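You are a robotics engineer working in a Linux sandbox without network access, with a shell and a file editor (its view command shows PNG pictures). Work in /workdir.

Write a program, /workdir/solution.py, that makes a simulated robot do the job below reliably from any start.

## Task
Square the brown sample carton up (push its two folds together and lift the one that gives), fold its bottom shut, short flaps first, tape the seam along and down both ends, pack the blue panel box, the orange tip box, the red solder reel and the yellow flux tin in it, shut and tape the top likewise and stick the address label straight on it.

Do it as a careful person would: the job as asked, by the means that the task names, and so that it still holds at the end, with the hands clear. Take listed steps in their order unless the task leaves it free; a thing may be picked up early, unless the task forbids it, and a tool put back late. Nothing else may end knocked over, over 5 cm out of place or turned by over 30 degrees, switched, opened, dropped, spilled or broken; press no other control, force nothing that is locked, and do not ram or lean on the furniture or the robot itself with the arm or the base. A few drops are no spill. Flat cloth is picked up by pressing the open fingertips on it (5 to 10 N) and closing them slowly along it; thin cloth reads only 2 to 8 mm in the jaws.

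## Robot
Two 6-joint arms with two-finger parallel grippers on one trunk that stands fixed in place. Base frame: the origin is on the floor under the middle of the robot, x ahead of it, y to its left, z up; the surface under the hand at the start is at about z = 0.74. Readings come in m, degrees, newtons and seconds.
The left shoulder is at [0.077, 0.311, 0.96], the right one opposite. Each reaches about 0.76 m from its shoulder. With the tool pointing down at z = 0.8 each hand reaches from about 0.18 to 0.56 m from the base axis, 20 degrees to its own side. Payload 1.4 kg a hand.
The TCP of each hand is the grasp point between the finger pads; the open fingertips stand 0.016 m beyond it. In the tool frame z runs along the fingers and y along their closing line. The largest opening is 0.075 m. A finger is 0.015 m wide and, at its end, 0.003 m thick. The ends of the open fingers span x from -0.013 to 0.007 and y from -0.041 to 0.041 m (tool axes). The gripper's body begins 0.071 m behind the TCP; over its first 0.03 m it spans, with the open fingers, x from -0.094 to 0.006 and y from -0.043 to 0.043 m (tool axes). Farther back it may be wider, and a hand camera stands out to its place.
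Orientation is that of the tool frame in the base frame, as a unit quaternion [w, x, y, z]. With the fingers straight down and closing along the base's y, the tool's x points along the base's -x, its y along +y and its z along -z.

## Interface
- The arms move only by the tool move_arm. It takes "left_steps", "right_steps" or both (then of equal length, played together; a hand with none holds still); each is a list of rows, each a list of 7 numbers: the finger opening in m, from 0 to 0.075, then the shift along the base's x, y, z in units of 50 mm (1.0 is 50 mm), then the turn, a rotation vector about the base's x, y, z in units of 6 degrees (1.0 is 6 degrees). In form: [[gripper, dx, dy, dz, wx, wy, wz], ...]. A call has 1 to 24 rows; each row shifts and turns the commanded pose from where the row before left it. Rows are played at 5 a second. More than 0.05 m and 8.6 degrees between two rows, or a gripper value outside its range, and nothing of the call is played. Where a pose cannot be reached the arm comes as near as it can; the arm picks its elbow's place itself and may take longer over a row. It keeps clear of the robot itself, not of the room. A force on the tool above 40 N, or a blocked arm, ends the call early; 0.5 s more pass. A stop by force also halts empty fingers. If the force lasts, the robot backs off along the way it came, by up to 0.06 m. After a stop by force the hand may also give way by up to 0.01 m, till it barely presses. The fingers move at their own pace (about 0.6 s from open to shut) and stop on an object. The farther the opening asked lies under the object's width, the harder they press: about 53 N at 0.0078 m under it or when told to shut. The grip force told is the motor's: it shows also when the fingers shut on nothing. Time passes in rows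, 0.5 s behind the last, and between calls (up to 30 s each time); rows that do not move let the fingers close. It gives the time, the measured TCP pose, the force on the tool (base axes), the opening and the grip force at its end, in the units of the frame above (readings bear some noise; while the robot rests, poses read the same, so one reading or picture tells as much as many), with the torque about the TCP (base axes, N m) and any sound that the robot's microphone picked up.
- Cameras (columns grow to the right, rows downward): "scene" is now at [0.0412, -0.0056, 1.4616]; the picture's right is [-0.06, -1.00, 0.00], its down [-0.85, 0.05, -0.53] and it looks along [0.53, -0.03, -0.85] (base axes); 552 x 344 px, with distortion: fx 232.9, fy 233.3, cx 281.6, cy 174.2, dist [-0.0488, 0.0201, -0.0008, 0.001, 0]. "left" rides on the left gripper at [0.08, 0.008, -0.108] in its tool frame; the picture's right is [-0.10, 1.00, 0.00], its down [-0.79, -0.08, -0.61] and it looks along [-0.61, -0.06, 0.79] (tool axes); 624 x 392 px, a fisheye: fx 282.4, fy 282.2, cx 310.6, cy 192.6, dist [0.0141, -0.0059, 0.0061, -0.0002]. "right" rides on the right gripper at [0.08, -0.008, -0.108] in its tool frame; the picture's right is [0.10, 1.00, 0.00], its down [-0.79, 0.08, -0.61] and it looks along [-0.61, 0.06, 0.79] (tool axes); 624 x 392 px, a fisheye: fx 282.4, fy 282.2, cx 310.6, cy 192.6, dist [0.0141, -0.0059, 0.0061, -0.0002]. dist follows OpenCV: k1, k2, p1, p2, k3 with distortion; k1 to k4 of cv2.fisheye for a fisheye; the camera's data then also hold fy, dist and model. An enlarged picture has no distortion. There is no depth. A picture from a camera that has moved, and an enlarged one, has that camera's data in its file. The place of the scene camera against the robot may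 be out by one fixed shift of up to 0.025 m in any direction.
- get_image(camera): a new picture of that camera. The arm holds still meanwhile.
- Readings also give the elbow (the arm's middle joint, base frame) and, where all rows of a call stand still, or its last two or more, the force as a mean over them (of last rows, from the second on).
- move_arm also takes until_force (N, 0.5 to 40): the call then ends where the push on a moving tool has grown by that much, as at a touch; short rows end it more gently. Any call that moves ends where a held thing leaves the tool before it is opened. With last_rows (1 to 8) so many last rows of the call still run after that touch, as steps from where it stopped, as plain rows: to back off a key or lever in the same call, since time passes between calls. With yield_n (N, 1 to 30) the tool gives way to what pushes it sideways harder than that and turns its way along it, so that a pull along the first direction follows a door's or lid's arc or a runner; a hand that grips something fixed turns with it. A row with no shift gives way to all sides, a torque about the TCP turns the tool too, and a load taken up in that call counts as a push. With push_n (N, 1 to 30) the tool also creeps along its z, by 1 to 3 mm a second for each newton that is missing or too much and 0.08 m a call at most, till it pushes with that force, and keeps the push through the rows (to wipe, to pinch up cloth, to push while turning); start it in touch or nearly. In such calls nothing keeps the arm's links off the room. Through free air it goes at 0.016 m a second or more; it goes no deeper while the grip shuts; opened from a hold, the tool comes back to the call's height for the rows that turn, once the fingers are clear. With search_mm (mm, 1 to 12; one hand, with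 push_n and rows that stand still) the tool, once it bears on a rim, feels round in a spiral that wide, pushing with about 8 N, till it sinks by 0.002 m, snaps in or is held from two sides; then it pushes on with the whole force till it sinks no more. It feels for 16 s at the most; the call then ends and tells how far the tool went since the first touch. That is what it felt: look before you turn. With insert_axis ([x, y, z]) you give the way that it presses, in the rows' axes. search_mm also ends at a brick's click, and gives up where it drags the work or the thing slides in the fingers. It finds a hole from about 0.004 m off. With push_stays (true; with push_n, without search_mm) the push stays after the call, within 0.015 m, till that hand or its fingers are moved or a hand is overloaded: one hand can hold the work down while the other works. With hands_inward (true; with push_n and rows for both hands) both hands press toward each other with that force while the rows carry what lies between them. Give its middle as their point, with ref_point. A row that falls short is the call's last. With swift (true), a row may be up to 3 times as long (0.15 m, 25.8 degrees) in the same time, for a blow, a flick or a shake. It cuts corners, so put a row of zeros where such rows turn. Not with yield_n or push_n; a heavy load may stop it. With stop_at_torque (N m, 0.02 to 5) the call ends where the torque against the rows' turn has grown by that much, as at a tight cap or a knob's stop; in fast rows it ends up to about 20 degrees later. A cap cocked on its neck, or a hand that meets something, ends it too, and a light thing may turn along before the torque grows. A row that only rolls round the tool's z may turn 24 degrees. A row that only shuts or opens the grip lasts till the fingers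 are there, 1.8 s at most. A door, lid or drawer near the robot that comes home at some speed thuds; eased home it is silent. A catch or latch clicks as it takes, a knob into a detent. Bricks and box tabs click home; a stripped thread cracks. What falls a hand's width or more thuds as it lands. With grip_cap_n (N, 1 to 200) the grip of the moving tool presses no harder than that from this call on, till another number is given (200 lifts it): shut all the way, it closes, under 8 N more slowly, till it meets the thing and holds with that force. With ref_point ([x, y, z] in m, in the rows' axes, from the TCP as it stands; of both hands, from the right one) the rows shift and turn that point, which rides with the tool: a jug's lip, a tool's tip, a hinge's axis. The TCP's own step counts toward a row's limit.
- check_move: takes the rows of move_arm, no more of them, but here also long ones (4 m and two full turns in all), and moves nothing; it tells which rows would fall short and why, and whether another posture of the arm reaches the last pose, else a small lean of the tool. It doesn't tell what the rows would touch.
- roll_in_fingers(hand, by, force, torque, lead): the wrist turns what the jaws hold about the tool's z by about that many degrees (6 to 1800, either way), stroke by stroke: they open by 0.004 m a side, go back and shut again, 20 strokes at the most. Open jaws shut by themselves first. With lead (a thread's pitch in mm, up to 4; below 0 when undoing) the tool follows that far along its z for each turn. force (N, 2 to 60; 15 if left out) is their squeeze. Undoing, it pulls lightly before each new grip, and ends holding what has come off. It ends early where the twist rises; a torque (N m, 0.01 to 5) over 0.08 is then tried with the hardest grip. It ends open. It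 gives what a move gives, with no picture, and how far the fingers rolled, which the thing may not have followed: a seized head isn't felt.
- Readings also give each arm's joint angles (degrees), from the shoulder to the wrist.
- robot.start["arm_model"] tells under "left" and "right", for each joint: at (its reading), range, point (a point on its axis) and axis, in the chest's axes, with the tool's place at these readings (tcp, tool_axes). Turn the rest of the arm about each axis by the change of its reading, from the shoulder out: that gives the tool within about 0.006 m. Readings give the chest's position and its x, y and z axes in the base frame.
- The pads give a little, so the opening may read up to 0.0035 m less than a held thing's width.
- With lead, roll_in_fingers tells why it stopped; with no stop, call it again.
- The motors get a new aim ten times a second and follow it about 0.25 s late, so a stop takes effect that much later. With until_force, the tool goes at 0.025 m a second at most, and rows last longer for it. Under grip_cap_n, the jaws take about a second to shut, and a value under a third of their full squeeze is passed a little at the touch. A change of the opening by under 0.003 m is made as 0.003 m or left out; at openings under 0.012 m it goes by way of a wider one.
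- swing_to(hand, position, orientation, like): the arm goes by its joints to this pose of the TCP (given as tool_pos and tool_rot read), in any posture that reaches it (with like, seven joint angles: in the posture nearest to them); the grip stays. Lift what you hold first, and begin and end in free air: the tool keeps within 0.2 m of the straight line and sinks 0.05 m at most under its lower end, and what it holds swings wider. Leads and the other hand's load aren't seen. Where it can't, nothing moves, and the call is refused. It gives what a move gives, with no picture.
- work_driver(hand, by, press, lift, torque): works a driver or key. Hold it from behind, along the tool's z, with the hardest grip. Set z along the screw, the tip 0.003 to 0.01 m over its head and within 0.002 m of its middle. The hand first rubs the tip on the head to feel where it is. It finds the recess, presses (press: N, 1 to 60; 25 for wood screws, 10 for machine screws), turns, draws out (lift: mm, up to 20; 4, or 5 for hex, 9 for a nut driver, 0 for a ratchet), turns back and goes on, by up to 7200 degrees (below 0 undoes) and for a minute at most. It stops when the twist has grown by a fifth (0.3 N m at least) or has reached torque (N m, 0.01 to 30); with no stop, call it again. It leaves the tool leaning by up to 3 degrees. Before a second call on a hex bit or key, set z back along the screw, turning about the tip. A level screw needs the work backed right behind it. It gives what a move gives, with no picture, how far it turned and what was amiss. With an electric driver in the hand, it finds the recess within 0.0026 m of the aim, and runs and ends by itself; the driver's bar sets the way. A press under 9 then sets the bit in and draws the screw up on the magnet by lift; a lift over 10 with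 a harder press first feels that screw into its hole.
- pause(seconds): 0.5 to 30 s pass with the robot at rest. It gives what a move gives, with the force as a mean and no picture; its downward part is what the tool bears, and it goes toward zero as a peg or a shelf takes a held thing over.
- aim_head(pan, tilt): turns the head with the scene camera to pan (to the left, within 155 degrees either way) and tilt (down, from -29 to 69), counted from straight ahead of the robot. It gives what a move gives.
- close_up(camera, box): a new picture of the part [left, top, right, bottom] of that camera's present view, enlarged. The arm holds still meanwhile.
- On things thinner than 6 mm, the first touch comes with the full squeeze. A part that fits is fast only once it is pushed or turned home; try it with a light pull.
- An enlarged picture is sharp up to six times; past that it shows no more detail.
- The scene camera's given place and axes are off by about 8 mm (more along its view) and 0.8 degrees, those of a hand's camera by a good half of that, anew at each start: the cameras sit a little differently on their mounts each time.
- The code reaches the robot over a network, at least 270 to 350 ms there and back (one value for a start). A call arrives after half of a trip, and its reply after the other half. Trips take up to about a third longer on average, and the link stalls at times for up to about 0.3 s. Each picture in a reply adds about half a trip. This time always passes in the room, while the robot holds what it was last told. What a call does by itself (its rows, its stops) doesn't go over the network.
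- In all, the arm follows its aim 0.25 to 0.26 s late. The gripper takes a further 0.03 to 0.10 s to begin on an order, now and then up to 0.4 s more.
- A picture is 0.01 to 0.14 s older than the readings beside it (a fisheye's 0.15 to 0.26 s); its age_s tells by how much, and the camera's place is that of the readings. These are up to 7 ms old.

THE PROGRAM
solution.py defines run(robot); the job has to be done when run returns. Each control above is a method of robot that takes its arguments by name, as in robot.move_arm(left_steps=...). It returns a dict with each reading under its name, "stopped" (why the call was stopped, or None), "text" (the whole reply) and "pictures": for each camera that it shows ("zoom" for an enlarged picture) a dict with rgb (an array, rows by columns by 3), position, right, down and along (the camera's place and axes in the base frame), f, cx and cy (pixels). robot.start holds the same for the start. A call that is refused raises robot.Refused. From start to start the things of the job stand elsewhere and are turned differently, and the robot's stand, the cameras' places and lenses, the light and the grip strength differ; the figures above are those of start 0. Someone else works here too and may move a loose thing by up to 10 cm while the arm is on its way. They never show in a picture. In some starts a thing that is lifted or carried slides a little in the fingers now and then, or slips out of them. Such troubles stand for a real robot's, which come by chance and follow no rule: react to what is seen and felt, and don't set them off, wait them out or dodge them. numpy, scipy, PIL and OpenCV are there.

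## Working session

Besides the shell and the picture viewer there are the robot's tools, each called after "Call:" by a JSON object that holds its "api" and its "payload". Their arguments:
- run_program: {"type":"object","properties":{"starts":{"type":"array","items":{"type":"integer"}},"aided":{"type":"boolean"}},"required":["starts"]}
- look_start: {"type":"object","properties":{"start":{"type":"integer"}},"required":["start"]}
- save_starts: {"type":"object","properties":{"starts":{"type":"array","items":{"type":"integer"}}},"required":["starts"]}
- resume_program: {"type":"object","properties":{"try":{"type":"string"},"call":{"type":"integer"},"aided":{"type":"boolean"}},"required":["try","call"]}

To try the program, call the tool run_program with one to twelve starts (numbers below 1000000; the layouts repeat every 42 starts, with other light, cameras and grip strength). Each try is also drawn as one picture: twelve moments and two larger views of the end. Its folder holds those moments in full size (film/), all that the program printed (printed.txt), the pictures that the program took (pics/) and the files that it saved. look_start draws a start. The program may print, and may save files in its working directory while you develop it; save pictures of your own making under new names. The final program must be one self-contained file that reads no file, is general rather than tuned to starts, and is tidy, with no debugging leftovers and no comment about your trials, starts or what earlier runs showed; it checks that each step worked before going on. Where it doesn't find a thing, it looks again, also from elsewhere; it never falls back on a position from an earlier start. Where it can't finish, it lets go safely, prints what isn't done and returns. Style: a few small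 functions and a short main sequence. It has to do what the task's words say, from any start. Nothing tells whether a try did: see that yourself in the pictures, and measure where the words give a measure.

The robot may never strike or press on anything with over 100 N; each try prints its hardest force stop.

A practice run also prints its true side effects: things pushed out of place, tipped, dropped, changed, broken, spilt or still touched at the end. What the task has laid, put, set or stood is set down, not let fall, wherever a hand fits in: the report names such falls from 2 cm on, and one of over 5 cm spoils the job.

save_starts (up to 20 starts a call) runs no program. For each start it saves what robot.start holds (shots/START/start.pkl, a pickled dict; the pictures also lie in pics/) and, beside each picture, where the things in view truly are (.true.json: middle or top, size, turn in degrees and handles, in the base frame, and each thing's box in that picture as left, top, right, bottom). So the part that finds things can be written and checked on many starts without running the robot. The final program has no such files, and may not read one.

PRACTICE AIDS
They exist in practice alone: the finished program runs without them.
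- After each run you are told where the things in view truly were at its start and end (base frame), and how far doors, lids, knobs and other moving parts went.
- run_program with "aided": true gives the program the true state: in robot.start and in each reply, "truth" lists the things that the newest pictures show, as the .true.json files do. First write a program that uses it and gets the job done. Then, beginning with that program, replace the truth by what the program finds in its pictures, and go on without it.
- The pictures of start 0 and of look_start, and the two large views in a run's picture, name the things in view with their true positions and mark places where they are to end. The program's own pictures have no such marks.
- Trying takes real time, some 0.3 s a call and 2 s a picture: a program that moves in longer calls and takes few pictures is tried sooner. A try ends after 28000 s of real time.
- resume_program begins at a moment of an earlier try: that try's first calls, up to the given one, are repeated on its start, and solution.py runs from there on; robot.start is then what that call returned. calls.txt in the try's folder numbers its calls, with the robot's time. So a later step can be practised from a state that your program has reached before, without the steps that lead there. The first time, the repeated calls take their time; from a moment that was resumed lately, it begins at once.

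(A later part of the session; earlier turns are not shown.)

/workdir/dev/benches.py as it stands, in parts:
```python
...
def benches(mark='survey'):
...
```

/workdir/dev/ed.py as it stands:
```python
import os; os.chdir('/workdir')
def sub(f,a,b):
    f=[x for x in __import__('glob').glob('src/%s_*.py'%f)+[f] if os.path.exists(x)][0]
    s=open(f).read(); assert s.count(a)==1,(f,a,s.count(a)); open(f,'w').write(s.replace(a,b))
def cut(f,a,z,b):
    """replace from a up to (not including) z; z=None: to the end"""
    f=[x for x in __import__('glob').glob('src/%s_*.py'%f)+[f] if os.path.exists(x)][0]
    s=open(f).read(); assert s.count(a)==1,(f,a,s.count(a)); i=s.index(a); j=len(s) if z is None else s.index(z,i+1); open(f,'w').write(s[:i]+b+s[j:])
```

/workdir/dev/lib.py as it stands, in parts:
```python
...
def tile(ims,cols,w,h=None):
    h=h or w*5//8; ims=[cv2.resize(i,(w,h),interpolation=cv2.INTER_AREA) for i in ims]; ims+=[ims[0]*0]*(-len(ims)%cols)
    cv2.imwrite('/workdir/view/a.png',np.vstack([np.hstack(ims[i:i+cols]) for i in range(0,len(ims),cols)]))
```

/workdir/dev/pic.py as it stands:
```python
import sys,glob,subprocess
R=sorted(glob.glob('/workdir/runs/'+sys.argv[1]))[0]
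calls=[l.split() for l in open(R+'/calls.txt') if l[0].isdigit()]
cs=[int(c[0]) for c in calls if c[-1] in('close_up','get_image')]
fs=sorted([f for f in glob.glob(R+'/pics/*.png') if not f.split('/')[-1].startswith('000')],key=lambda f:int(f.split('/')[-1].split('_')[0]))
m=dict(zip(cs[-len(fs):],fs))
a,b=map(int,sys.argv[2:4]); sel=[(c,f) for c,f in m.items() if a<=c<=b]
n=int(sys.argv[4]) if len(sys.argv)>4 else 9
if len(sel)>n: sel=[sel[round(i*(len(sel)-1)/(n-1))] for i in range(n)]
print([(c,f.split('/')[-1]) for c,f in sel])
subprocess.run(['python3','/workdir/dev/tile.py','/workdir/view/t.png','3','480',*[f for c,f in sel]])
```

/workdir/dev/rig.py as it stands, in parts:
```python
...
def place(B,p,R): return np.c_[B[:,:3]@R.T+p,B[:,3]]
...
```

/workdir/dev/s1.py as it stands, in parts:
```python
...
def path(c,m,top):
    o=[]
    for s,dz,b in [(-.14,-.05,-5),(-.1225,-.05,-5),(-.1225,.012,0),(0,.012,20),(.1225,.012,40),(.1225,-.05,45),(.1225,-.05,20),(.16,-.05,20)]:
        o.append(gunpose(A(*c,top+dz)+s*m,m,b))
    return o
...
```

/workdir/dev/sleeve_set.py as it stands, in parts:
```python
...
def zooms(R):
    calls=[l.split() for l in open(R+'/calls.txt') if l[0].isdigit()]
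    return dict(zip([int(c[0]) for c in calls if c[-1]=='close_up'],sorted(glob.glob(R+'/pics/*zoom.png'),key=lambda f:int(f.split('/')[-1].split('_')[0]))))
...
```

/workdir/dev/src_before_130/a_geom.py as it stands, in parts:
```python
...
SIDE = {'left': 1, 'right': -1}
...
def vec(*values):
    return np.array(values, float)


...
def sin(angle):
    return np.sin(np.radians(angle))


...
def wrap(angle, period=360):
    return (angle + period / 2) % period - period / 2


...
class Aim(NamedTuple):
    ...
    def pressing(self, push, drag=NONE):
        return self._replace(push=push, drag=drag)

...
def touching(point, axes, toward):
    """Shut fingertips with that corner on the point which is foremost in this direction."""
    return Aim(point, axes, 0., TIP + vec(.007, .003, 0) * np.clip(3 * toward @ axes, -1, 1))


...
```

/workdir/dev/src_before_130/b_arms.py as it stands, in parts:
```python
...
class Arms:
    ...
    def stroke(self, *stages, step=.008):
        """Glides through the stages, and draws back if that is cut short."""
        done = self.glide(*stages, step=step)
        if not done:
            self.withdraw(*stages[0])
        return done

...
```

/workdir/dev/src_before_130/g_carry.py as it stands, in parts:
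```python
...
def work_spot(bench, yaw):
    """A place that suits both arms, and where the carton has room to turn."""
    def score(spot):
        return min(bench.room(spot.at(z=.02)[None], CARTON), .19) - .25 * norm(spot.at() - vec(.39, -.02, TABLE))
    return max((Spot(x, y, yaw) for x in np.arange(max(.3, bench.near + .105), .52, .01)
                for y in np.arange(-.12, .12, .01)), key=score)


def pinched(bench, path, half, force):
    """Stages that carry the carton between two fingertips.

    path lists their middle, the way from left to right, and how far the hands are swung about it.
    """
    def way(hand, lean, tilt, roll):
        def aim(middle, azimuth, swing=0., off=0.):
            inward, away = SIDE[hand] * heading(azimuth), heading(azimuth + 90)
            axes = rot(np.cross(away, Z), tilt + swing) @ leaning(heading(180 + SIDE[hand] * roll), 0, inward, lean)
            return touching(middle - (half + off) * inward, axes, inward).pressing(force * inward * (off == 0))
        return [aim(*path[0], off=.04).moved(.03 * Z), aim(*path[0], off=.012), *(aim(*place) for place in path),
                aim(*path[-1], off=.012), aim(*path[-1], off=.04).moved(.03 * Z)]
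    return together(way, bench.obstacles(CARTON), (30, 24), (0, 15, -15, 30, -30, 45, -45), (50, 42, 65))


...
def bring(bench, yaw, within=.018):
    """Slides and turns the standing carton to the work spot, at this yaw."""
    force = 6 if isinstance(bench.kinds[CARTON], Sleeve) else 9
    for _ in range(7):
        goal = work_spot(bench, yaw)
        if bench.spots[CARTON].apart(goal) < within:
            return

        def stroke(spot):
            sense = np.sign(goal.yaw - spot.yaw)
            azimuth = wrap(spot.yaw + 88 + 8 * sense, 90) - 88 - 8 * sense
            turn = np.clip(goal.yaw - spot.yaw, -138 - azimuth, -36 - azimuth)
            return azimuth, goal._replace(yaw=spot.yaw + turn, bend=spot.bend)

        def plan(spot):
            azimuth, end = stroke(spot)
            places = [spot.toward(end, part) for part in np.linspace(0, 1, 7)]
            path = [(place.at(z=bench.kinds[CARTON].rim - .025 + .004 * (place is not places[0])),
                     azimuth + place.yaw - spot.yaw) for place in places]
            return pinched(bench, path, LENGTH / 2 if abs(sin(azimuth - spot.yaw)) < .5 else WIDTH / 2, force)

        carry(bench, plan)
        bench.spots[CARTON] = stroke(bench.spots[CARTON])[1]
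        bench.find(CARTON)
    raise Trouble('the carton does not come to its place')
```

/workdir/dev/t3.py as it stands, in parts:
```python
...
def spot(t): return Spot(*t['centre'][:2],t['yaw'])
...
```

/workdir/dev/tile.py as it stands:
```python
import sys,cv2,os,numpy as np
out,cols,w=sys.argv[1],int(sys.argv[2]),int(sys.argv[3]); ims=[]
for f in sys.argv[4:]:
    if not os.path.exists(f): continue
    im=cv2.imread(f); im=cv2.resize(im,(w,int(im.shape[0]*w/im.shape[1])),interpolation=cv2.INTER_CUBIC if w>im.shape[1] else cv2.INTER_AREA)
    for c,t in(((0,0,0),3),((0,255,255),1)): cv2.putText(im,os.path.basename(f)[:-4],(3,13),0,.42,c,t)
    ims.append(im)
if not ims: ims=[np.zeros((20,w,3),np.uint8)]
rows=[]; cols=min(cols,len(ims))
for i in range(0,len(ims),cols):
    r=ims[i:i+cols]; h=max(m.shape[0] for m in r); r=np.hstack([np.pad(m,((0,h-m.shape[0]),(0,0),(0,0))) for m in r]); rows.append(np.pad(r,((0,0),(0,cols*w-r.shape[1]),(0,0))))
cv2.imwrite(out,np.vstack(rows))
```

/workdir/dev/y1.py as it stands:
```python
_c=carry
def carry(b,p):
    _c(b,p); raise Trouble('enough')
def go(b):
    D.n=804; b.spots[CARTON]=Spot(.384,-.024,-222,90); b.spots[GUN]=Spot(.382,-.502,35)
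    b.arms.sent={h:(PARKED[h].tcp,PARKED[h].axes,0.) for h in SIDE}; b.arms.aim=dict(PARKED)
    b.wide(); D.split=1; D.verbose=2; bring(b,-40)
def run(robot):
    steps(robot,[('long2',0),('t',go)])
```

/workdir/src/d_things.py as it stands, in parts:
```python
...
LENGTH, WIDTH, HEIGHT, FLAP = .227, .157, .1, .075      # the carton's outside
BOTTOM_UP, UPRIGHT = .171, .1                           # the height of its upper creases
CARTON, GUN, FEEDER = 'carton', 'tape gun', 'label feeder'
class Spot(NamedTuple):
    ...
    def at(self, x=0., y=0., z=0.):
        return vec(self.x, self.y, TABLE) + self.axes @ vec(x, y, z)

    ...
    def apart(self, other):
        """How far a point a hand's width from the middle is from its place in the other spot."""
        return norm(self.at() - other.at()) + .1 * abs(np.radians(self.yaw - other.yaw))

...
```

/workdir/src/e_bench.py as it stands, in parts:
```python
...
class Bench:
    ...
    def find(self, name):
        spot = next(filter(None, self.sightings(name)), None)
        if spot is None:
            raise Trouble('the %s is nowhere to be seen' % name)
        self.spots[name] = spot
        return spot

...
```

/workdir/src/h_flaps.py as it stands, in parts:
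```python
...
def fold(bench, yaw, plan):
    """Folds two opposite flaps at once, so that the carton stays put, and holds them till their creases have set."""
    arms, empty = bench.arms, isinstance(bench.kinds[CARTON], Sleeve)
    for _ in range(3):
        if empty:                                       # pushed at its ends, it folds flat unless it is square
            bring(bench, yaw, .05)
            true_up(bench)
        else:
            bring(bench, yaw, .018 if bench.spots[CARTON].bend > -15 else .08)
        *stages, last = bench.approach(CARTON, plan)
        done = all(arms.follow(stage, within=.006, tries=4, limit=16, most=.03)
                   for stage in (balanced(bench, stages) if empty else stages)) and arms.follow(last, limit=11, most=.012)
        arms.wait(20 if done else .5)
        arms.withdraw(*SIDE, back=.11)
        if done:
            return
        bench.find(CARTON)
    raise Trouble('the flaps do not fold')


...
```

View /workdir/view/t.png

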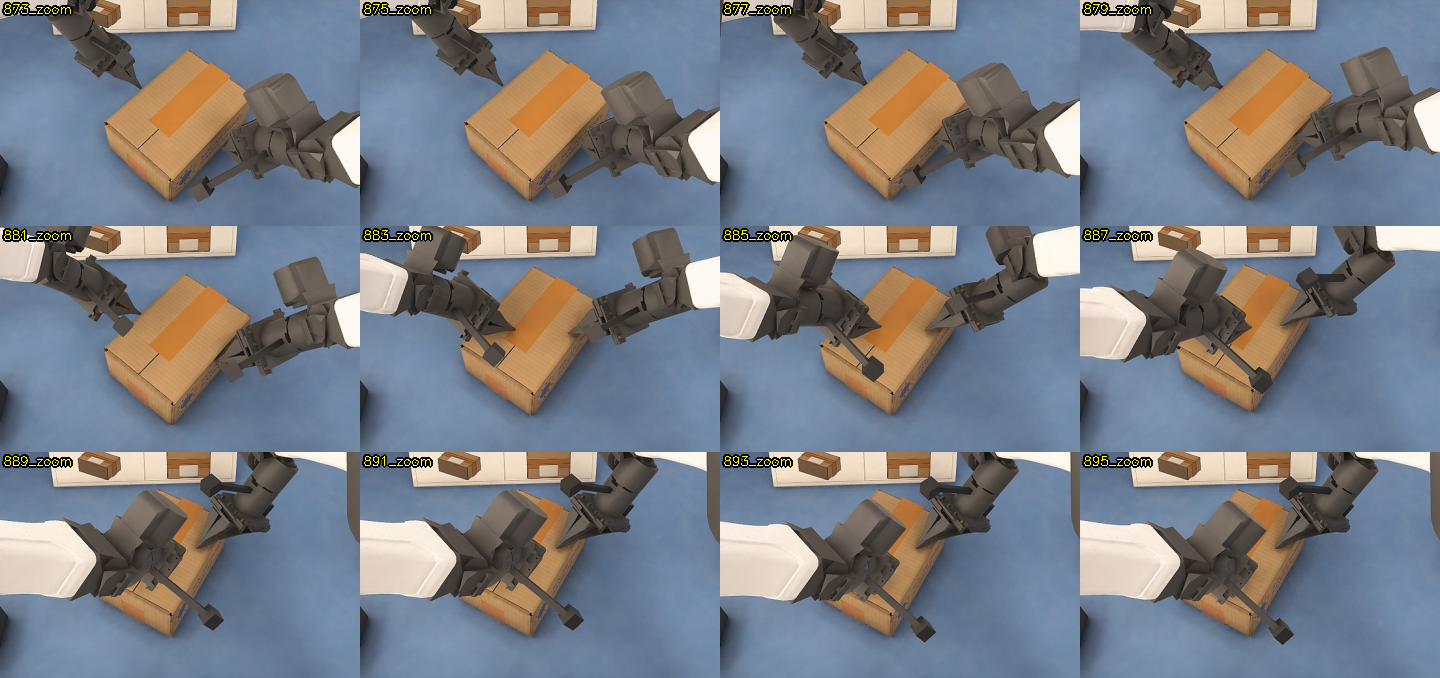

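```bash
cd /workdir; cp -r src dev/src_before_137; cat > /tmp/e.py <<'E'
exec(open('/workdir/dev/ed.py').read())
sub('g',"""    force = 6 if isinstance(bench.kinds[CARTON], Sleeve) else 9
    for _ in range(7):
        goal = work_spot(bench, yaw)
        if bench.spots[CARTON].apart(goal) < within:""","""    kind = bench.kinds[CARTON]
    force, height = (6, kind.rim - .025) if isinstance(kind, Sleeve) else (9, kind.rim - .046)
    rises = vec(0, 1, 1, 1, 1, 1, 0) * .008 * (kind.rim == UPRIGHT) + vec(0, 1, 1, 1, 1, 1, 1) * .004   # eases the sliding
    for _ in range(7):
        goal = work_spot(bench, yaw)
        if bench.spots[CARTON].apart(goal) < within:""")
sub('g',"""            path = [(place.at(z=bench.kinds[CARTON].rim - .025 + .004 * (place is not places[0])),
                     azimuth + place.yaw - spot.yaw) for place in places]
""","""            path = [(place.at(z=height + rise), azimuth + place.yaw - spot.yaw) for place, rise in zip(places, rises)]
""")
sub('g',"""        bench.spots[CARTON] = stroke(bench.spots[CARTON])[1]
        bench.find(CARTON)
""","""        start = bench.spots[CARTON]
        end = bench.spots[CARTON] = stroke(start)[1]
        seen, halfway = bench.find(CARTON), (start.yaw + end.yaw) / 2
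        bench.spots[CARTON] = seen._replace(yaw=halfway + wrap(seen.yaw - halfway, 180))
""")
sub('h',"limit=11, most=.012","limit=11, most=.022")
E
python3 /tmp/e.py; sed -i 's/D.verbose=2/D.verbose=1/; s/_c(b,p); raise/_c(b,p); shot(b,.2); ct(); raise/' dev/y1.py; dev/res "132_start15:long2" dev/y1.py
```

```text
runs/132_start15 long2 call 723
01:53:36
```

Call:
{"api": "resume_program", "payload": {"try": "132_start15", "call": 804, "aided": true}}

```text
start 15: the program ran to its end; ended at 1659 s after 20 calls; force stops 0; side effects: none; picture: runs/137_start15/film.png
truly, at the start (base frame, m): brown sample carton middle [0.372, 0.114, 0.742], turned -64.0 degrees; blue panel box middle [0.558, 0.073, 0.759], turned -60.0 degrees; brown sample carton inside top [0.334, 0.096, 0.818], turned -64.0 degrees; orange tip box middle [0.673, -0.413, 0.752], turned 159.0 degrees; red solder reel middle [0.448, 0.379, 0.756], turned -38.0 degrees; yellow flux tin middle [0.28, -0.434, 0.755], turned -175.0 degrees; address label middle [0.23, 0.358, 0.815], turned -92.0 degrees; brown sample carton left wall middle [0.357, 0.145, 0.748], turned to 2.0 degrees (shut 90.0, open 0.0); brown sample carton left top flap middle [0.431, 0.181, 0.748], turned to 0.0 degrees (shut 90.0, open 0.0); label feeder middle [0.263, 0.357, 0.777], turned -92.0 degrees; brown sample carton left bottom flap middle [0.283, 0.11, 0.748], turned to 0.0 degrees (shut 90.0, open 0.0); brown sample carton front top flap middle [0.45, 0.151, 0.742], turned to 0.0 degrees (shut 90.0, open 0.0); brown sample carton front bottom flap middle [0.294, 0.076, 0.742], turned to 0.0 degrees (shut 90.0, open 0.0); red tape gun middle [0.369, -0.256, 0.769], turned 10.0 degrees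; brown sample carton back wall middle [0.437, -0.022, 0.751], turned to 178.0 degrees (shut 90.0, open 0.0); brown sample carton back top flap middle [0.515, 0.016, 0.751], turned to 0.0 degrees (shut 90.0, open 0.0)
truly, at the end (base frame, m): brown sample carton middle [0.432, -0.093, 0.79], turned -149.0 degrees; address label middle [0.23, 0.358, 0.815], turned -92.0 degrees; brown sample carton front top flap middle [0.412, -0.06, 0.838], turned to 90.2 degrees (shut 90.0, open 0.0); brown sample carton back wall middle [0.352, 0.039, 0.79], turned to 90.1 degrees (shut 90.0, open 0.0); brown sample carton back top flap middle [0.371, 0.006, 0.838], turned to 90.0 degrees (shut 90.0, open 0.0); brown sample carton left top flap middle [0.455, 0.011, 0.834], turned to 89.9 degrees (shut 90.0, open 0.0); brown sample carton right top flap middle [0.329, -0.065, 0.834], turned to 89.9 degrees (shut 90.0, open 0.0); brown sample carton left wall middle [0.487, 0.031, 0.79], turned to 89.9 degrees (shut 90.0, open 0.0); brown sample carton right wall middle [0.296, -0.085, 0.79], turned to 89.9 degrees (shut 90.0, open 0.0); leaflet middle [0.741, 0.056, 0.873], turned -87.0 degrees; label feeder middle [0.263, 0.357, 0.777], turned -92.0 degrees; red tape gun middle [0.386, -0.505, 0.769], turned 35.0 degrees
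truly, parts that move: brown sample carton left wall turns from 90 (shut) to 0 (open) degrees: 2 at the start, 2 to 89.9 on the way, 89.9 at the end; brown sample carton left top flap turns from 90 (shut) to 0 (open) degrees: 0 at the start, 0 to 90 on the way, 89.9 at the end; brown sample carton left bottom flap turns from 90 (shut) to 0 (open) degrees: 0 at the start, 0 to 0 on the way, 0 at the end; brown sample carton front top flap turns from 90 (shut) to 0 (open) degrees: 0 at the start, 0 to 90.3 on the way, 90.2 at the end; brown sample carton front bottom flap turns from 90 (shut) to 0 (open) degrees: 0 at the start, 0 to 0 on the way, 0 at the end; brown sample carton back wall turns from 90 (shut) to 0 (open) degrees: 178 at the start, 90.1 to 178 on the way, 90.1 at the end; brown sample carton back top flap turns from 90 (shut) to 0 (open) degrees: 0 at the start, 0 to 90.2 on the way, 90 at the end; brown sample carton right wall turns from 90 (shut) to 0 (open) degrees: 89.9 at the start, 89.9 to 89.9 on the way, 89.9 at the end
```

```bash
cd /workdir; sed -E 's/ +/ /g; s/ [a-z]+=.*//' runs/137*/log.txt | cut -c1-150 | head -19
```

```text
#808
#809 L [-2 3 3] [ 1 -1 0] w0 R [-6 -2 -1] [-2 -2 1] w0
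#810 L [-1 1 0] [-4 1 1] w0 R [-1 1 0] [0 0 1] w0
#811 L [-3 -3 0] [7 6 0] w0 R [ 3 4 10] [-10 -10 5] w0
#812 L [ 3 -9 3] [1 6 1] w0 R [-7 5 1] [-6 -6 0] w0
#813 L [ 20 -11 13] [ 6 4 -1] w0 R [-21 10 2] [-6 -6 0] w0
#814 L [39 -9 20] [ 5 6 -2] w0 R [-40 11 5] [-7 -8 3] w0
#815 L [54 -1 25] [ 4 8 -1] w0 R [-61 6 2] [-10 -9 4] w0
#816 L [69 7 37] [ 4 11 -2] w0 R [-75 -10 4] [ -7 -12 4] w0
#817 L [69 33 31] [ 3 13 2] w0 R [-83 -29 16] [ -6 -14 7] w0
#818 L [69 33 31] [ 3 16 2] w0 R [-83 -29 16] [ -5 -14 6] w0
#819 L [66 32 31] [ 6 12 3] w0 R [-81 -28 6] [ -5 -15 6] w0
#820 L [66 32 30] [ 3 16 5] w0 R [-81 -28 6] [ -5 -15 5] w0
#821 L [66 33 30] [ 6 15 5] w0 R [-81 -28 6] [ -5 -16 6] w0
#822 L [-2 4 0] [ 0 -1 1] w0 R [-4 -5 0] [-2 -1 0] w0
#823 L [-1 2 0] [ 0 -2 0] w0 R [-5 -5 1] [0 0 0] w0
 true C [0.432, -0.093, 0.79] -149.0 90
Traceback (most recent call last):
 File "solution.py", line 2335, in steps
```

```bash
cd /workdir; cat > /tmp/e.py <<'E'
exec(open('/workdir/dev/ed.py').read())
sub('g',"def pinched(bench, path, half, force):","def pinched(bench, path, half, force, twist=0.):")
sub('g',"""    path lists their middle, the way from left to right, and how far the hands are swung about it.
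""","""    path lists their middle, the way from left to right, and how far the hands are swung about it;
    twist is the sideways force that each needs to turn the carton.
""")
sub('g',"""            return touching(middle - (half + off) * inward, axes, inward).pressing(force * inward * (off == 0))
""","""            touch = touching(middle - (half + off) * inward, axes, inward)
            return touch if off else touch.pressing(force * inward, -SIDE[hand] * twist * away * (azimuth != path[0][1]))
""")
sub('g',"""    kind = bench.kinds[CARTON]
    force, height = (6, kind.rim - .025) if isinstance(kind, Sleeve) else (9, kind.rim - .046)
    rises = vec(0, 1, 1, 1, 1, 1, 0) * .008 * (kind.rim == UPRIGHT) + vec(0, 1, 1, 1, 1, 1, 1) * .004   # eases the sliding
""","""    kind = bench.kinds[CARTON]
    force, height = (6, kind.rim - .025) if isinstance(kind, Sleeve) else (7.5, kind.rim - .046)
    heavy = kind.rim == UPRIGHT
    rises = [0, *[.012 if heavy else .004] * 5, .004]   # to ease the sliding
""")
sub('g',"""            return pinched(bench, path, LENGTH / 2 if abs(sin(azimuth - spot.yaw)) < .5 else WIDTH / 2, force)
""","""            half = LENGTH / 2 if abs(sin(azimuth - spot.yaw)) < .5 else WIDTH / 2
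            return pinched(bench, path, half, force, heavy * np.clip((end.yaw - spot.yaw) / 30, -1, 1) * .28 / half)
""")
E
python3 /tmp/e.py; sed -i 's/_c(b,p); shot(b,.2); ct(); raise.*/_c(b,p); shot(b,.2); ct()/' dev/y1.py; dev/res "132_start15:long2" dev/y1.py
```

```text
runs/132_start15 long2 call 723
01:55:24
```

Call:
{"api": "resume_program", "payload": {"try": "132_start15", "call": 804, "aided": true}}

```text
start 15: the program ran to its end; ended at 1729 s after 61 calls; force stops 0; side effects: none; picture: runs/138_start15/film.png
truly, at the start (base frame, m): brown sample carton middle [0.372, 0.114, 0.742], turned -64.0 degrees; blue panel box middle [0.558, 0.073, 0.759], turned -60.0 degrees; brown sample carton inside top [0.334, 0.096, 0.818], turned -64.0 degrees; orange tip box middle [0.673, -0.413, 0.752], turned 159.0 degrees; red solder reel middle [0.448, 0.379, 0.756], turned -38.0 degrees; yellow flux tin middle [0.28, -0.434, 0.755], turned -175.0 degrees; address label middle [0.23, 0.358, 0.815], turned -92.0 degrees; brown sample carton left wall middle [0.357, 0.145, 0.748], turned to 2.0 degrees (shut 90.0, open 0.0); brown sample carton left top flap middle [0.431, 0.181, 0.748], turned to 0.0 degrees (shut 90.0, open 0.0); label feeder middle [0.263, 0.357, 0.777], turned -92.0 degrees; brown sample carton left bottom flap middle [0.283, 0.11, 0.748], turned to 0.0 degrees (shut 90.0, open 0.0); brown sample carton front top flap middle [0.45, 0.151, 0.742], turned to 0.0 degrees (shut 90.0, open 0.0); brown sample carton front bottom flap middle [0.294, 0.076, 0.742], turned to 0.0 degrees (shut 90.0, open 0.0); red tape gun middle [0.369, -0.256, 0.769], turned 10.0 degrees; brown sample carton back wall middle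 [0.437, -0.022, 0.751], turned to 178.0 degrees (shut 90.0, open 0.0); brown sample carton back top flap middle [0.515, 0.016, 0.751], turned to 0.0 degrees (shut 90.0, open 0.0)
truly, at the end (base frame, m): brown sample carton middle [0.451, 0.049, 0.79], turned -42.0 degrees; address label middle [0.23, 0.358, 0.815], turned -92.0 degrees; brown sample carton right wall middle [0.483, -0.083, 0.79], turned to 89.8 degrees (shut 90.0, open 0.0); brown sample carton left wall middle [0.316, 0.067, 0.79], turned to 89.8 degrees (shut 90.0, open 0.0); brown sample carton right top flap middle [0.454, -0.057, 0.834], turned to 89.9 degrees (shut 90.0, open 0.0); brown sample carton left top flap middle [0.345, 0.041, 0.834], turned to 89.9 degrees (shut 90.0, open 0.0); brown sample carton back top flap middle [0.374, -0.037, 0.838], turned to 89.7 degrees (shut 90.0, open 0.0); brown sample carton front top flap middle [0.425, 0.021, 0.838], turned to 90.2 degrees (shut 90.0, open 0.0); brown sample carton back wall middle [0.348, -0.065, 0.79], turned to 90.2 degrees (shut 90.0, open 0.0); label feeder middle [0.263, 0.357, 0.777], turned -92.0 degrees; leaflet middle [0.741, 0.056, 0.873], turned -87.0 degrees; red tape gun middle [0.386, -0.505, 0.769], turned 35.0 degrees
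truly, parts that move: brown sample carton left wall turns from 90 (shut) to 0 (open) degrees: 2 at the start, 2 to 89.9 on the way, 89.8 at the end; brown sample carton left top flap turns from 90 (shut) to 0 (open) degrees: 0 at the start, 0 to 90 on the way, 89.9 at the end; brown sample carton left bottom flap turns from 90 (shut) to 0 (open) degrees: 0 at the start, 0 to 0 on the way, 0 at the end; brown sample carton front top flap turns from 90 (shut) to 0 (open) degrees: 0 at the start, 0 to 90.3 on the way, 90.2 at the end; brown sample carton front bottom flap turns from 90 (shut) to 0 (open) degrees: 0 at the start, 0 to 0 on the way, 0 at the end; brown sample carton back wall turns from 90 (shut) to 0 (open) degrees: 178 at the start, 90.1 to 178 on the way, 90.2 at the end; brown sample carton back top flap turns from 90 (shut) to 0 (open) degrees: 0 at the start, 0 to 90.2 on the way, 89.7 at the end; brown sample carton right wall turns from 90 (shut) to 0 (open) degrees: 89.9 at the start, 89.8 to 89.9 on the way, 89.8 at the end
```

```bash
cd /workdir; sed -E 's/ +/ /g; s/ [a-z]+=.*//; s/ w0//g' runs/138*/log.txt | cut -c1-150 | grep -v '^#[0-9]*$' | head -40
```

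```text
#809 L [-2 3 3] [ 0 -1 0] R [-6 -2 -1] [-1 -1 1]
#810 L [-1 0 1] [2 0 0] R [-1 1 0] [0 0 1]
#811 L [-2 -3 -1] [5 5 0] R [2 4 7] [-5 -7 0]
#812 L [-35 3 -12] [2 8 1] R [35 -7 16] [-1 -6 -3]
#813 L [-35 -22 3] [ 2 -2 -2] R [36 24 35] [-3 0 0]
#814 L [-20 -27 9] [ 3 0 -3] R [18 27 34] [-3 -1 2]
#815 L [ -3 -25 12] [ 1 4 -4] R [ 3 30 37] [-4 -4 6]
#816 L [ 9 -28 17] [-1 2 -1] R [-4 26 40] [-1 -5 7]
#817 L [ 22 -23 25] [-4 7 2] R [-9 19 51] [-1 -8 12]
#818 L [ 22 -23 25] [-3 9 3] R [-9 19 51] [ 0 -8 11]
#819 L [ 18 -24 21] [1 3 1] R [-8 19 49] [ 1 -10 17]
#820 L [ 16 -25 19] [-2 2 1] R [-9 19 49] [ 2 -10 16]
#821 L [ 16 -24 18] [-1 0 1] R [-9 19 49] [ 1 -8 16]
#822 L [-3 1 1] [ 1 -2 -1] R [-15 22 50] [-5 1 10]
#823 L [-1 0 2] [1 0 0] R [-12 13 20] [-4 2 3]
 true C [0.488, -0.131, 0.79] -148.0 90
#829 L [-4 2 2] [-1 1 0] R [-4 -3 2] [0 0 0]
#830 L [0 0 1] [-3 2 1] R [-1 -1 -1] [-4 1 1]
#831 L [ 7 -4 13] [-8 9 3] R [-2 1 2] [ 0 -7 1]
#832 L [ -7 -13 2] [-1 4 -2] R [6 7 0] [ 4 -5 -1]
#833 L [ -7 -15 2] [-2 4 -1] R [ 7 10 6] [ 8 -4 -2]
#834 L [ -6 -14 2] [ 0 1 -3] R [5 9 6] [ 1 -4 0]
#835 L [ -5 -13 1] [-3 3 -1] R [ 5 10 7] [ 8 -4 0]
#836 L [ -5 -13 2] [-4 3 -2] R [ 3 10 7] [ 7 -5 0]
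#837 L [ 1 -17 9] [-3 3 0] R [ 7 7 12] [ 2 -5 2]
#838 L [ 1 -17 9] [-4 4 1] R [ 7 7 13] [ 4 -5 1]
#839 L [ 1 -16 9] [-6 1 2] R [7 7 9] [ 5 -4 3]
#840 L [ 2 -15 8] [-8 4 2] R [6 6 5] [ 9 -3 3]
#841 L [ 1 -12 7] [-8 2 1] R [2 3 1] [6 0 3]
#842 L [-2 1 1] [ 3 -2 -1] R [-5 -3 0] [-2 1 1]
#843 L [-1 0 1] [ 2 -1 -2] R [-5 -2 0] [-3 1 0]
 true C [0.445, -0.072, 0.79] -124.0 90
 low comfort pinched 0.23
#849 L [-2 2 2] [ 2 0 -1] R [-8 -3 -2] [0 0 1]
#850 L [0 0 2] [-6 3 1] R [-1 1 1] [ 0 -1 0]
#851 L [-2 -3 1] [5 6 0] R [5 2 7] [-6 -7 3]
#852 L [-20 0 -5] [3 5 0] R [22 -3 7] [-3 -4 -1]
#853 L [-22 -5 -4] [ 3 5 -1] R [25 3 11] [-1 -5 0]
#854 L [-19 -8 -2] [ 3 4 -3] R [18 7 9] [-2 -4 2]
#855 L [-12 -9 1] [ 2 4 -3] R [9 7 6] [ 3 -3 0]
```

```bash
cd /workdir; cat > /tmp/e.py <<'E'
exec(open('/workdir/dev/ed.py').read())
sub('g',"def pinched(bench, path, half, force, twist=0.):","def pinched(bench, path, half, force, lever=0.):")
sub('g',"""    twist is the sideways force that each needs to turn the carton.
""","""    each presses by `lever` beside the middle of its wall, which helps to turn the carton.
""")
sub('g',"""            touch = touching(middle - (half + off) * inward, axes, inward)
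            return touch if off else touch.pressing(force * inward, -SIDE[hand] * twist * away * (azimuth != path[0][1]))
""","""            point = middle - (half + off) * inward - SIDE[hand] * lever * away
            return touching(point, axes, inward).pressing(force * inward * (off == 0))
""")
sub('g',"""    force, height = (6, kind.rim - .025) if isinstance(kind, Sleeve) else (7.5, kind.rim - .046)
    heavy = kind.rim == UPRIGHT
    rises = [0, *[.012 if heavy else .004] * 5, .004]   # to ease the sliding
""","""    force, height = (6, kind.rim - .025) if isinstance(kind, Sleeve) else (8, kind.rim - .046)
    lever = .028 * (kind.rim == UPRIGHT)                # packed, it is hard to turn
""")
sub('g',"""            path = [(place.at(z=height + rise), azimuth + place.yaw - spot.yaw) for place, rise in zip(places, rises)]
""","""            path = [(place.at(z=height + .004 * (place is not places[0])), azimuth + place.yaw - spot.yaw) for place in places]
""")
sub('g',"heavy * np.clip((end.yaw - spot.yaw) / 30, -1, 1) * .28 / half)","lever * np.clip((end.yaw - spot.yaw) / 30, -1, 1))")
E
python3 /tmp/e.py;  dev/res "132_start15:long2" dev/y1.py
```

```text
runs/132_start15 long2 call 723
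01:58:31
```

Call:
{"api": "resume_program", "payload": {"try": "132_start15", "call": 804, "aided": true}}

```text
start 15: the program ran to its end; ended at 1731 s after 57 calls; force stops 0; side effects: none; picture: runs/139_start15/film.png
truly, at the start (base frame, m): brown sample carton middle [0.372, 0.114, 0.742], turned -64.0 degrees; blue panel box middle [0.558, 0.073, 0.759], turned -60.0 degrees; brown sample carton inside top [0.334, 0.096, 0.818], turned -64.0 degrees; orange tip box middle [0.673, -0.413, 0.752], turned 159.0 degrees; red solder reel middle [0.448, 0.379, 0.756], turned -38.0 degrees; yellow flux tin middle [0.28, -0.434, 0.755], turned -175.0 degrees; address label middle [0.23, 0.358, 0.815], turned -92.0 degrees; brown sample carton left wall middle [0.357, 0.145, 0.748], turned to 2.0 degrees (shut 90.0, open 0.0); brown sample carton left top flap middle [0.431, 0.181, 0.748], turned to 0.0 degrees (shut 90.0, open 0.0); label feeder middle [0.263, 0.357, 0.777], turned -92.0 degrees; brown sample carton left bottom flap middle [0.283, 0.11, 0.748], turned to 0.0 degrees (shut 90.0, open 0.0); brown sample carton front top flap middle [0.45, 0.151, 0.742], turned to 0.0 degrees (shut 90.0, open 0.0); brown sample carton front bottom flap middle [0.294, 0.076, 0.742], turned to 0.0 degrees (shut 90.0, open 0.0); red tape gun middle [0.369, -0.256, 0.769], turned 10.0 degrees; brown sample carton back wall middle [0.437, -0.022, 0.751], turned to 178.0 degrees (shut 90.0, open 0.0); brown sample carton back top flap middle [0.515, 0.016, 0.751], turned to 0.0 degrees (shut 90.0, open 0.0)
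truly, at the end (base frame, m): brown sample carton middle [0.436, 0.044, 0.79], turned -40.0 degrees; address label middle [0.23, 0.358, 0.815], turned -92.0 degrees; brown sample carton back wall middle [0.337, -0.074, 0.79], turned to 90.2 degrees (shut 90.0, open 0.0); brown sample carton front top flap middle [0.411, 0.015, 0.838], turned to 90.1 degrees (shut 90.0, open 0.0); brown sample carton back top flap middle [0.362, -0.044, 0.838], turned to 89.7 degrees (shut 90.0, open 0.0); brown sample carton right top flap middle [0.443, -0.062, 0.834], turned to 89.8 degrees (shut 90.0, open 0.0); brown sample carton left top flap middle [0.33, 0.032, 0.834], turned to 89.8 degrees (shut 90.0, open 0.0); brown sample carton right wall middle [0.472, -0.087, 0.79], turned to 89.8 degrees (shut 90.0, open 0.0); brown sample carton left wall middle [0.301, 0.057, 0.79], turned to 89.8 degrees (shut 90.0, open 0.0); leaflet middle [0.741, 0.056, 0.873], turned -87.0 degrees; label feeder middle [0.263, 0.357, 0.777], turned -92.0 degrees; red tape gun middle [0.386, -0.505, 0.769], turned 35.0 degrees
truly, parts that move: brown sample carton left wall turns from 90 (shut) to 0 (open) degrees: 2 at the start, 2 to 89.9 on the way, 89.8 at the end; brown sample carton left top flap turns from 90 (shut) to 0 (open) degrees: 0 at the start, 0 to 90 on the way, 89.8 at the end; brown sample carton left bottom flap turns from 90 (shut) to 0 (open) degrees: 0 at the start, 0 to 0 on the way, 0 at the end; brown sample carton front top flap turns from 90 (shut) to 0 (open) degrees: 0 at the start, 0 to 90.3 on the way, 90.1 at the end; brown sample carton front bottom flap turns from 90 (shut) to 0 (open) degrees: 0 at the start, 0 to 0 on the way, 0 at the end; brown sample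 carton back wall turns from 90 (shut) to 0 (open) degrees: 178 at the start, 90.1 to 178 on the way, 90.2 at the end; brown sample carton back top flap turns from 90 (shut) to 0 (open) degrees: 0 at the start, 0 to 90.2 on the way, 89.7 at the end; brown sample carton right wall turns from 90 (shut) to 0 (open) degrees: 89.9 at the start, 89.8 to 89.9 on the way, 89.8 at the end
```

```bash
cd /workdir; sed -E 's/ +/ /g; s/ [a-z]+=.*//; s/ w0//g; s/\] \[[^]]*\]/]/g' runs/139*/log.txt | cut -c1-150 | grep -v '^#[0-9]*$' | head -50 | tr '\n' ';'
```

```text
#809 L [-3 3 -1] R [-6 -3 0];#810 L [0 1 1] R [-1 1 -1];#811 L [-16 -2 2] R [14 3 11];#812 L [-24 -6 -3] R [23 13 23];#813 L [-15 -13 3] R [12 10 14];#814 L [ -6 -14 6] R [ 6 10 11];#815 L [ -1 -12 7] R [0 9 8];#816 L [ 4 -12 8] R [-2 7 9];#817 L [ 9 -10 10] R [-4 2 8];#818 L [ 9 -10 10] R [-4 2 8];#819 L [ 9 -10 10] R [-3 4 4];#820 L [ 6 -8 7] R [-4 6 1];#821 L [ 6 -8 6] R [-4 6 0];#822 L [-2 3 3] R [-5 -2 1];#823 L [-1 3 2] R [-6 -1 2]; true C [0.452, -0.066, 0.79] -112.0 90;#829 L [0 4 5] R [-8 -2 -1];#830 L [-1 0 1] R [-1 0 1];#831 L [-7 -4 2] R [ 9 6 12];#832 L [-9 -6 -2] R [5 6 9];#833 L [-5 -5 -2] R [5 9 9];#834 L [-2 -5 -1] R [ 4 10 11];#835 L [-1 -5 0] R [-1 8 6];#836 L [ 3 -4 3] R [-6 5 -2];#837 L [ 2 -4 2] R [-7 3 -4];#838 L [ 2 -4 2] R [-7 3 -4];#839 L [ 2 -2 2] R [-7 5 -4];#840 L [ 2 -2 2] R [-6 5 0];#841 L [-1 2 2] R [-4 -1 -1];#842 L [0 2 3] R [-4 -2 0]; true C [0.423, 0.041, 0.79] -33.0 90;#848 L [0 2 5] R [-7 -2 -1];#849 L [1 1 1] R [0 0 0];#850 L [-1 -3 1] R [5 3 9];#851 L [-3 -3 2] R [5 2 5];#852 L [-3 -1 -1] R [5 2 5];#853 L [-3 -2 -1] R [5 2 5];#854 L [-4 -1 -1] R [4 2 4];#855 L [-4 -1 -2] R [5 2 4];#856 L [-4 -1 -1] R [4 2 3];#857 L [-4 -1 -1] R [4 2 3];#858 L [-3 2 1] R [-4 -1 0];#859 L [-2 2 3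] R [-2 -1 -1]; true C [0.436, 0.044, 0.79] -40.0 90;== t call 861;real 134 sim 1730 calls 861;
```

```bash
cd /workdir; sed -i 's/lever = .028 \* /lever = .021 * /' src/g_carry.py; python3 dev/pic.py 132_start2 913 954 4; grep -h 'taped' runs/132*/log.txt | sed -E 's/ +/ /g' | awk '{print $2,$3,$4,$5,$6,$7,$8}' | sort | uniq -c | sort -rn | awk '{printf "%s%s%s%s%s%s; ",$3,$4,$5,$6,$7,$8}'; grep -c 'other arm' runs/132*/log.txt | tr '\n' ' ' | sed 's/runs.132_//g; s/.log.txt//g'
```

```text
[(913, '975_zoom.png'), (917, '979_zoom.png'), (950, '1012_zoom.png'), (953, '1015_zoom.png')]
seamisnottaped; seamisnottaped'); andtaped(bench):; [48,47,46,45,43,42,; [48,47,46,44,43,42,; [46,45,44,43,41,40,; [46,44,44,43,41,41,; [45,44,43,42,41,40,; [44,43,43,41,40,40,; [44,43,42,41,40,39,; [44,43,42,41,38,40,; [44,41,42,41,40,39,; [44,41,41,40,39,38,; [43,42,42,41,41,39,; [43,42,41,41,39,38,; [43,41,40,39,39,38,; [43,40,40,39,38,38,; [42,40,39,37,37,37,; [0,0,9,42,40,39,; [0,0,4,43,42,41,; [0,0,15,44,43,41,; [0,0,0,5,43,42,; [0,0,0,5,40,39,; [0,0,0,39,38,38,; [0,0,0,3,40,39,; [0,0,0,21,40,39,; [0,0,0,2,42,41,; [0,0,0,2,39,38,; [0,0,0,19,43,42,; [0,0,0,15,41,40,; [0,0,0,11,41,40,; [0,0,0,11,39,38,; [0,0,0,0,9,40,; [0,0,0,0,11,37,; [15,0,0,0,0,0,; start10:0 start12:0 start13:0 start14:0 start15:0 start16:0 start17:0 start18:0 start19:0 start2:5 start6:0 start7:0 
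```

View /workdir/view/t.png

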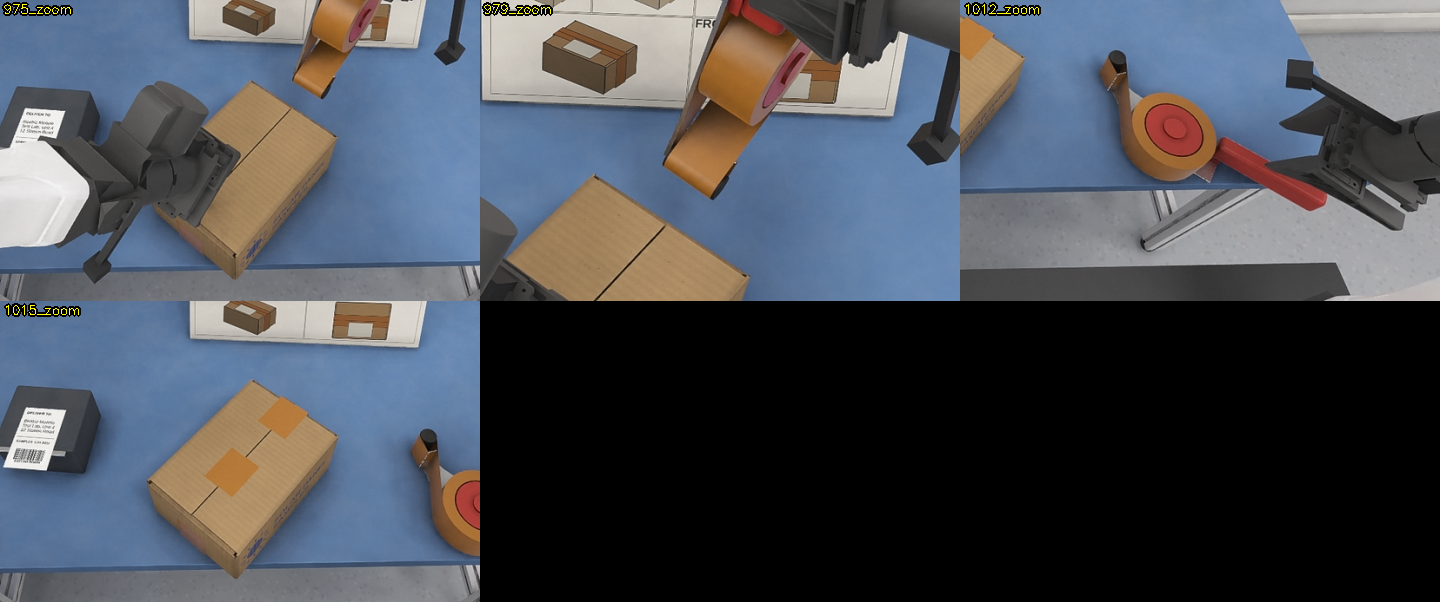

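```bash
cd /workdir; grep -h 'snap' runs/132*/log.txt runs/125*/log.txt | sed -E 's/.*heard: //' | sort | uniq -c; sed -n 917,942p runs/132_start2/calls.txt | awk '{printf "%s:%.1f ",$1,$2-p; p=$2}'; echo; sed -n 982,1009p runs/132_start2/calls.txt | awk '{printf "%s:%.1f ",$1,$2-p; p=$2}'; echo; grep -E 'roller|snap|reach|taped|^==' runs/132_start2/log.txt | sed -E 's/ +/ /g' | cut -c1-70 | sed -n 6,22p; python3 - <<'E'
exec(open('/workdir/dev/benches.py').read())
Zs=zooms('/workdir/runs/132_start2')
import subprocess
subprocess.run(['python3','dev/tile.py','view/t.png','3','480',Zs[1021],Zs[1086],Zs[max(Zs)],'runs/132_start2/ov917.png','runs/132_start2/ov982.png'])
E
```

```text
      5 rip, snap']
     60 snap']
     27 snap, rip']
      1 snap, rip, snap, rip']
      1 snap, rip, snap, rip, snap, rip']
917:1768.4 918:2.3 919:1.6 920:1.4 921:1.4 922:1.0 923:0.9 924:1.3 925:1.2 926:1.2 927:1.4 928:2.2 929:1.4 930:1.2 931:1.4 932:1.5 933:1.2 934:1.2 935:1.2 936:1.2 937:1.2 938:1.4 939:1.4 940:3.5 941:3.0 942:5.7 
982:1879.4 983:0.3 984:2.2 985:1.6 986:1.4 987:1.4 988:1.0 989:1.0 990:1.2 991:1.2 992:1.0 993:1.2 994:2.4 995:1.4 996:1.2 997:1.0 998:1.4 999:1.0 1000:1.4 1001:1.2 1002:1.3 1003:1.2 1004:1.3 1005:1.2 1006:1.5 1007:1.2 1008:3.4 1009:3.0 
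== long call 231 t=452
 roller [-39 -36] 3.75
 roller [-11 -24] 9.0
 ! 401 move_arm ['right hand out of reach: row 2 (row 2: the arm would
 ! 403 move_arm ['heard: snap']
 taped True [0, 0, 0, 39, 38, 38, 37, 38, 38, 38, 44]
 roller [ 0 -24] 7.0
 ! 511 move_arm ['heard: snap']
 taped True [43, 41, 40, 39, 39, 38, 38, 38, 38, 37, 46]
== tape call 526 t=1018
== over call 572 t=1129
== pack call 742 t=1438
== short2 call 779 t=1508
== long2 call 864 t=1670
 roller [ -9 -15] 4.25
 ! 932 move_arm ['heard: snap, rip']
 ! 939 move_arm ['right hand out of reach: row 3 (row 3: the arm would
```

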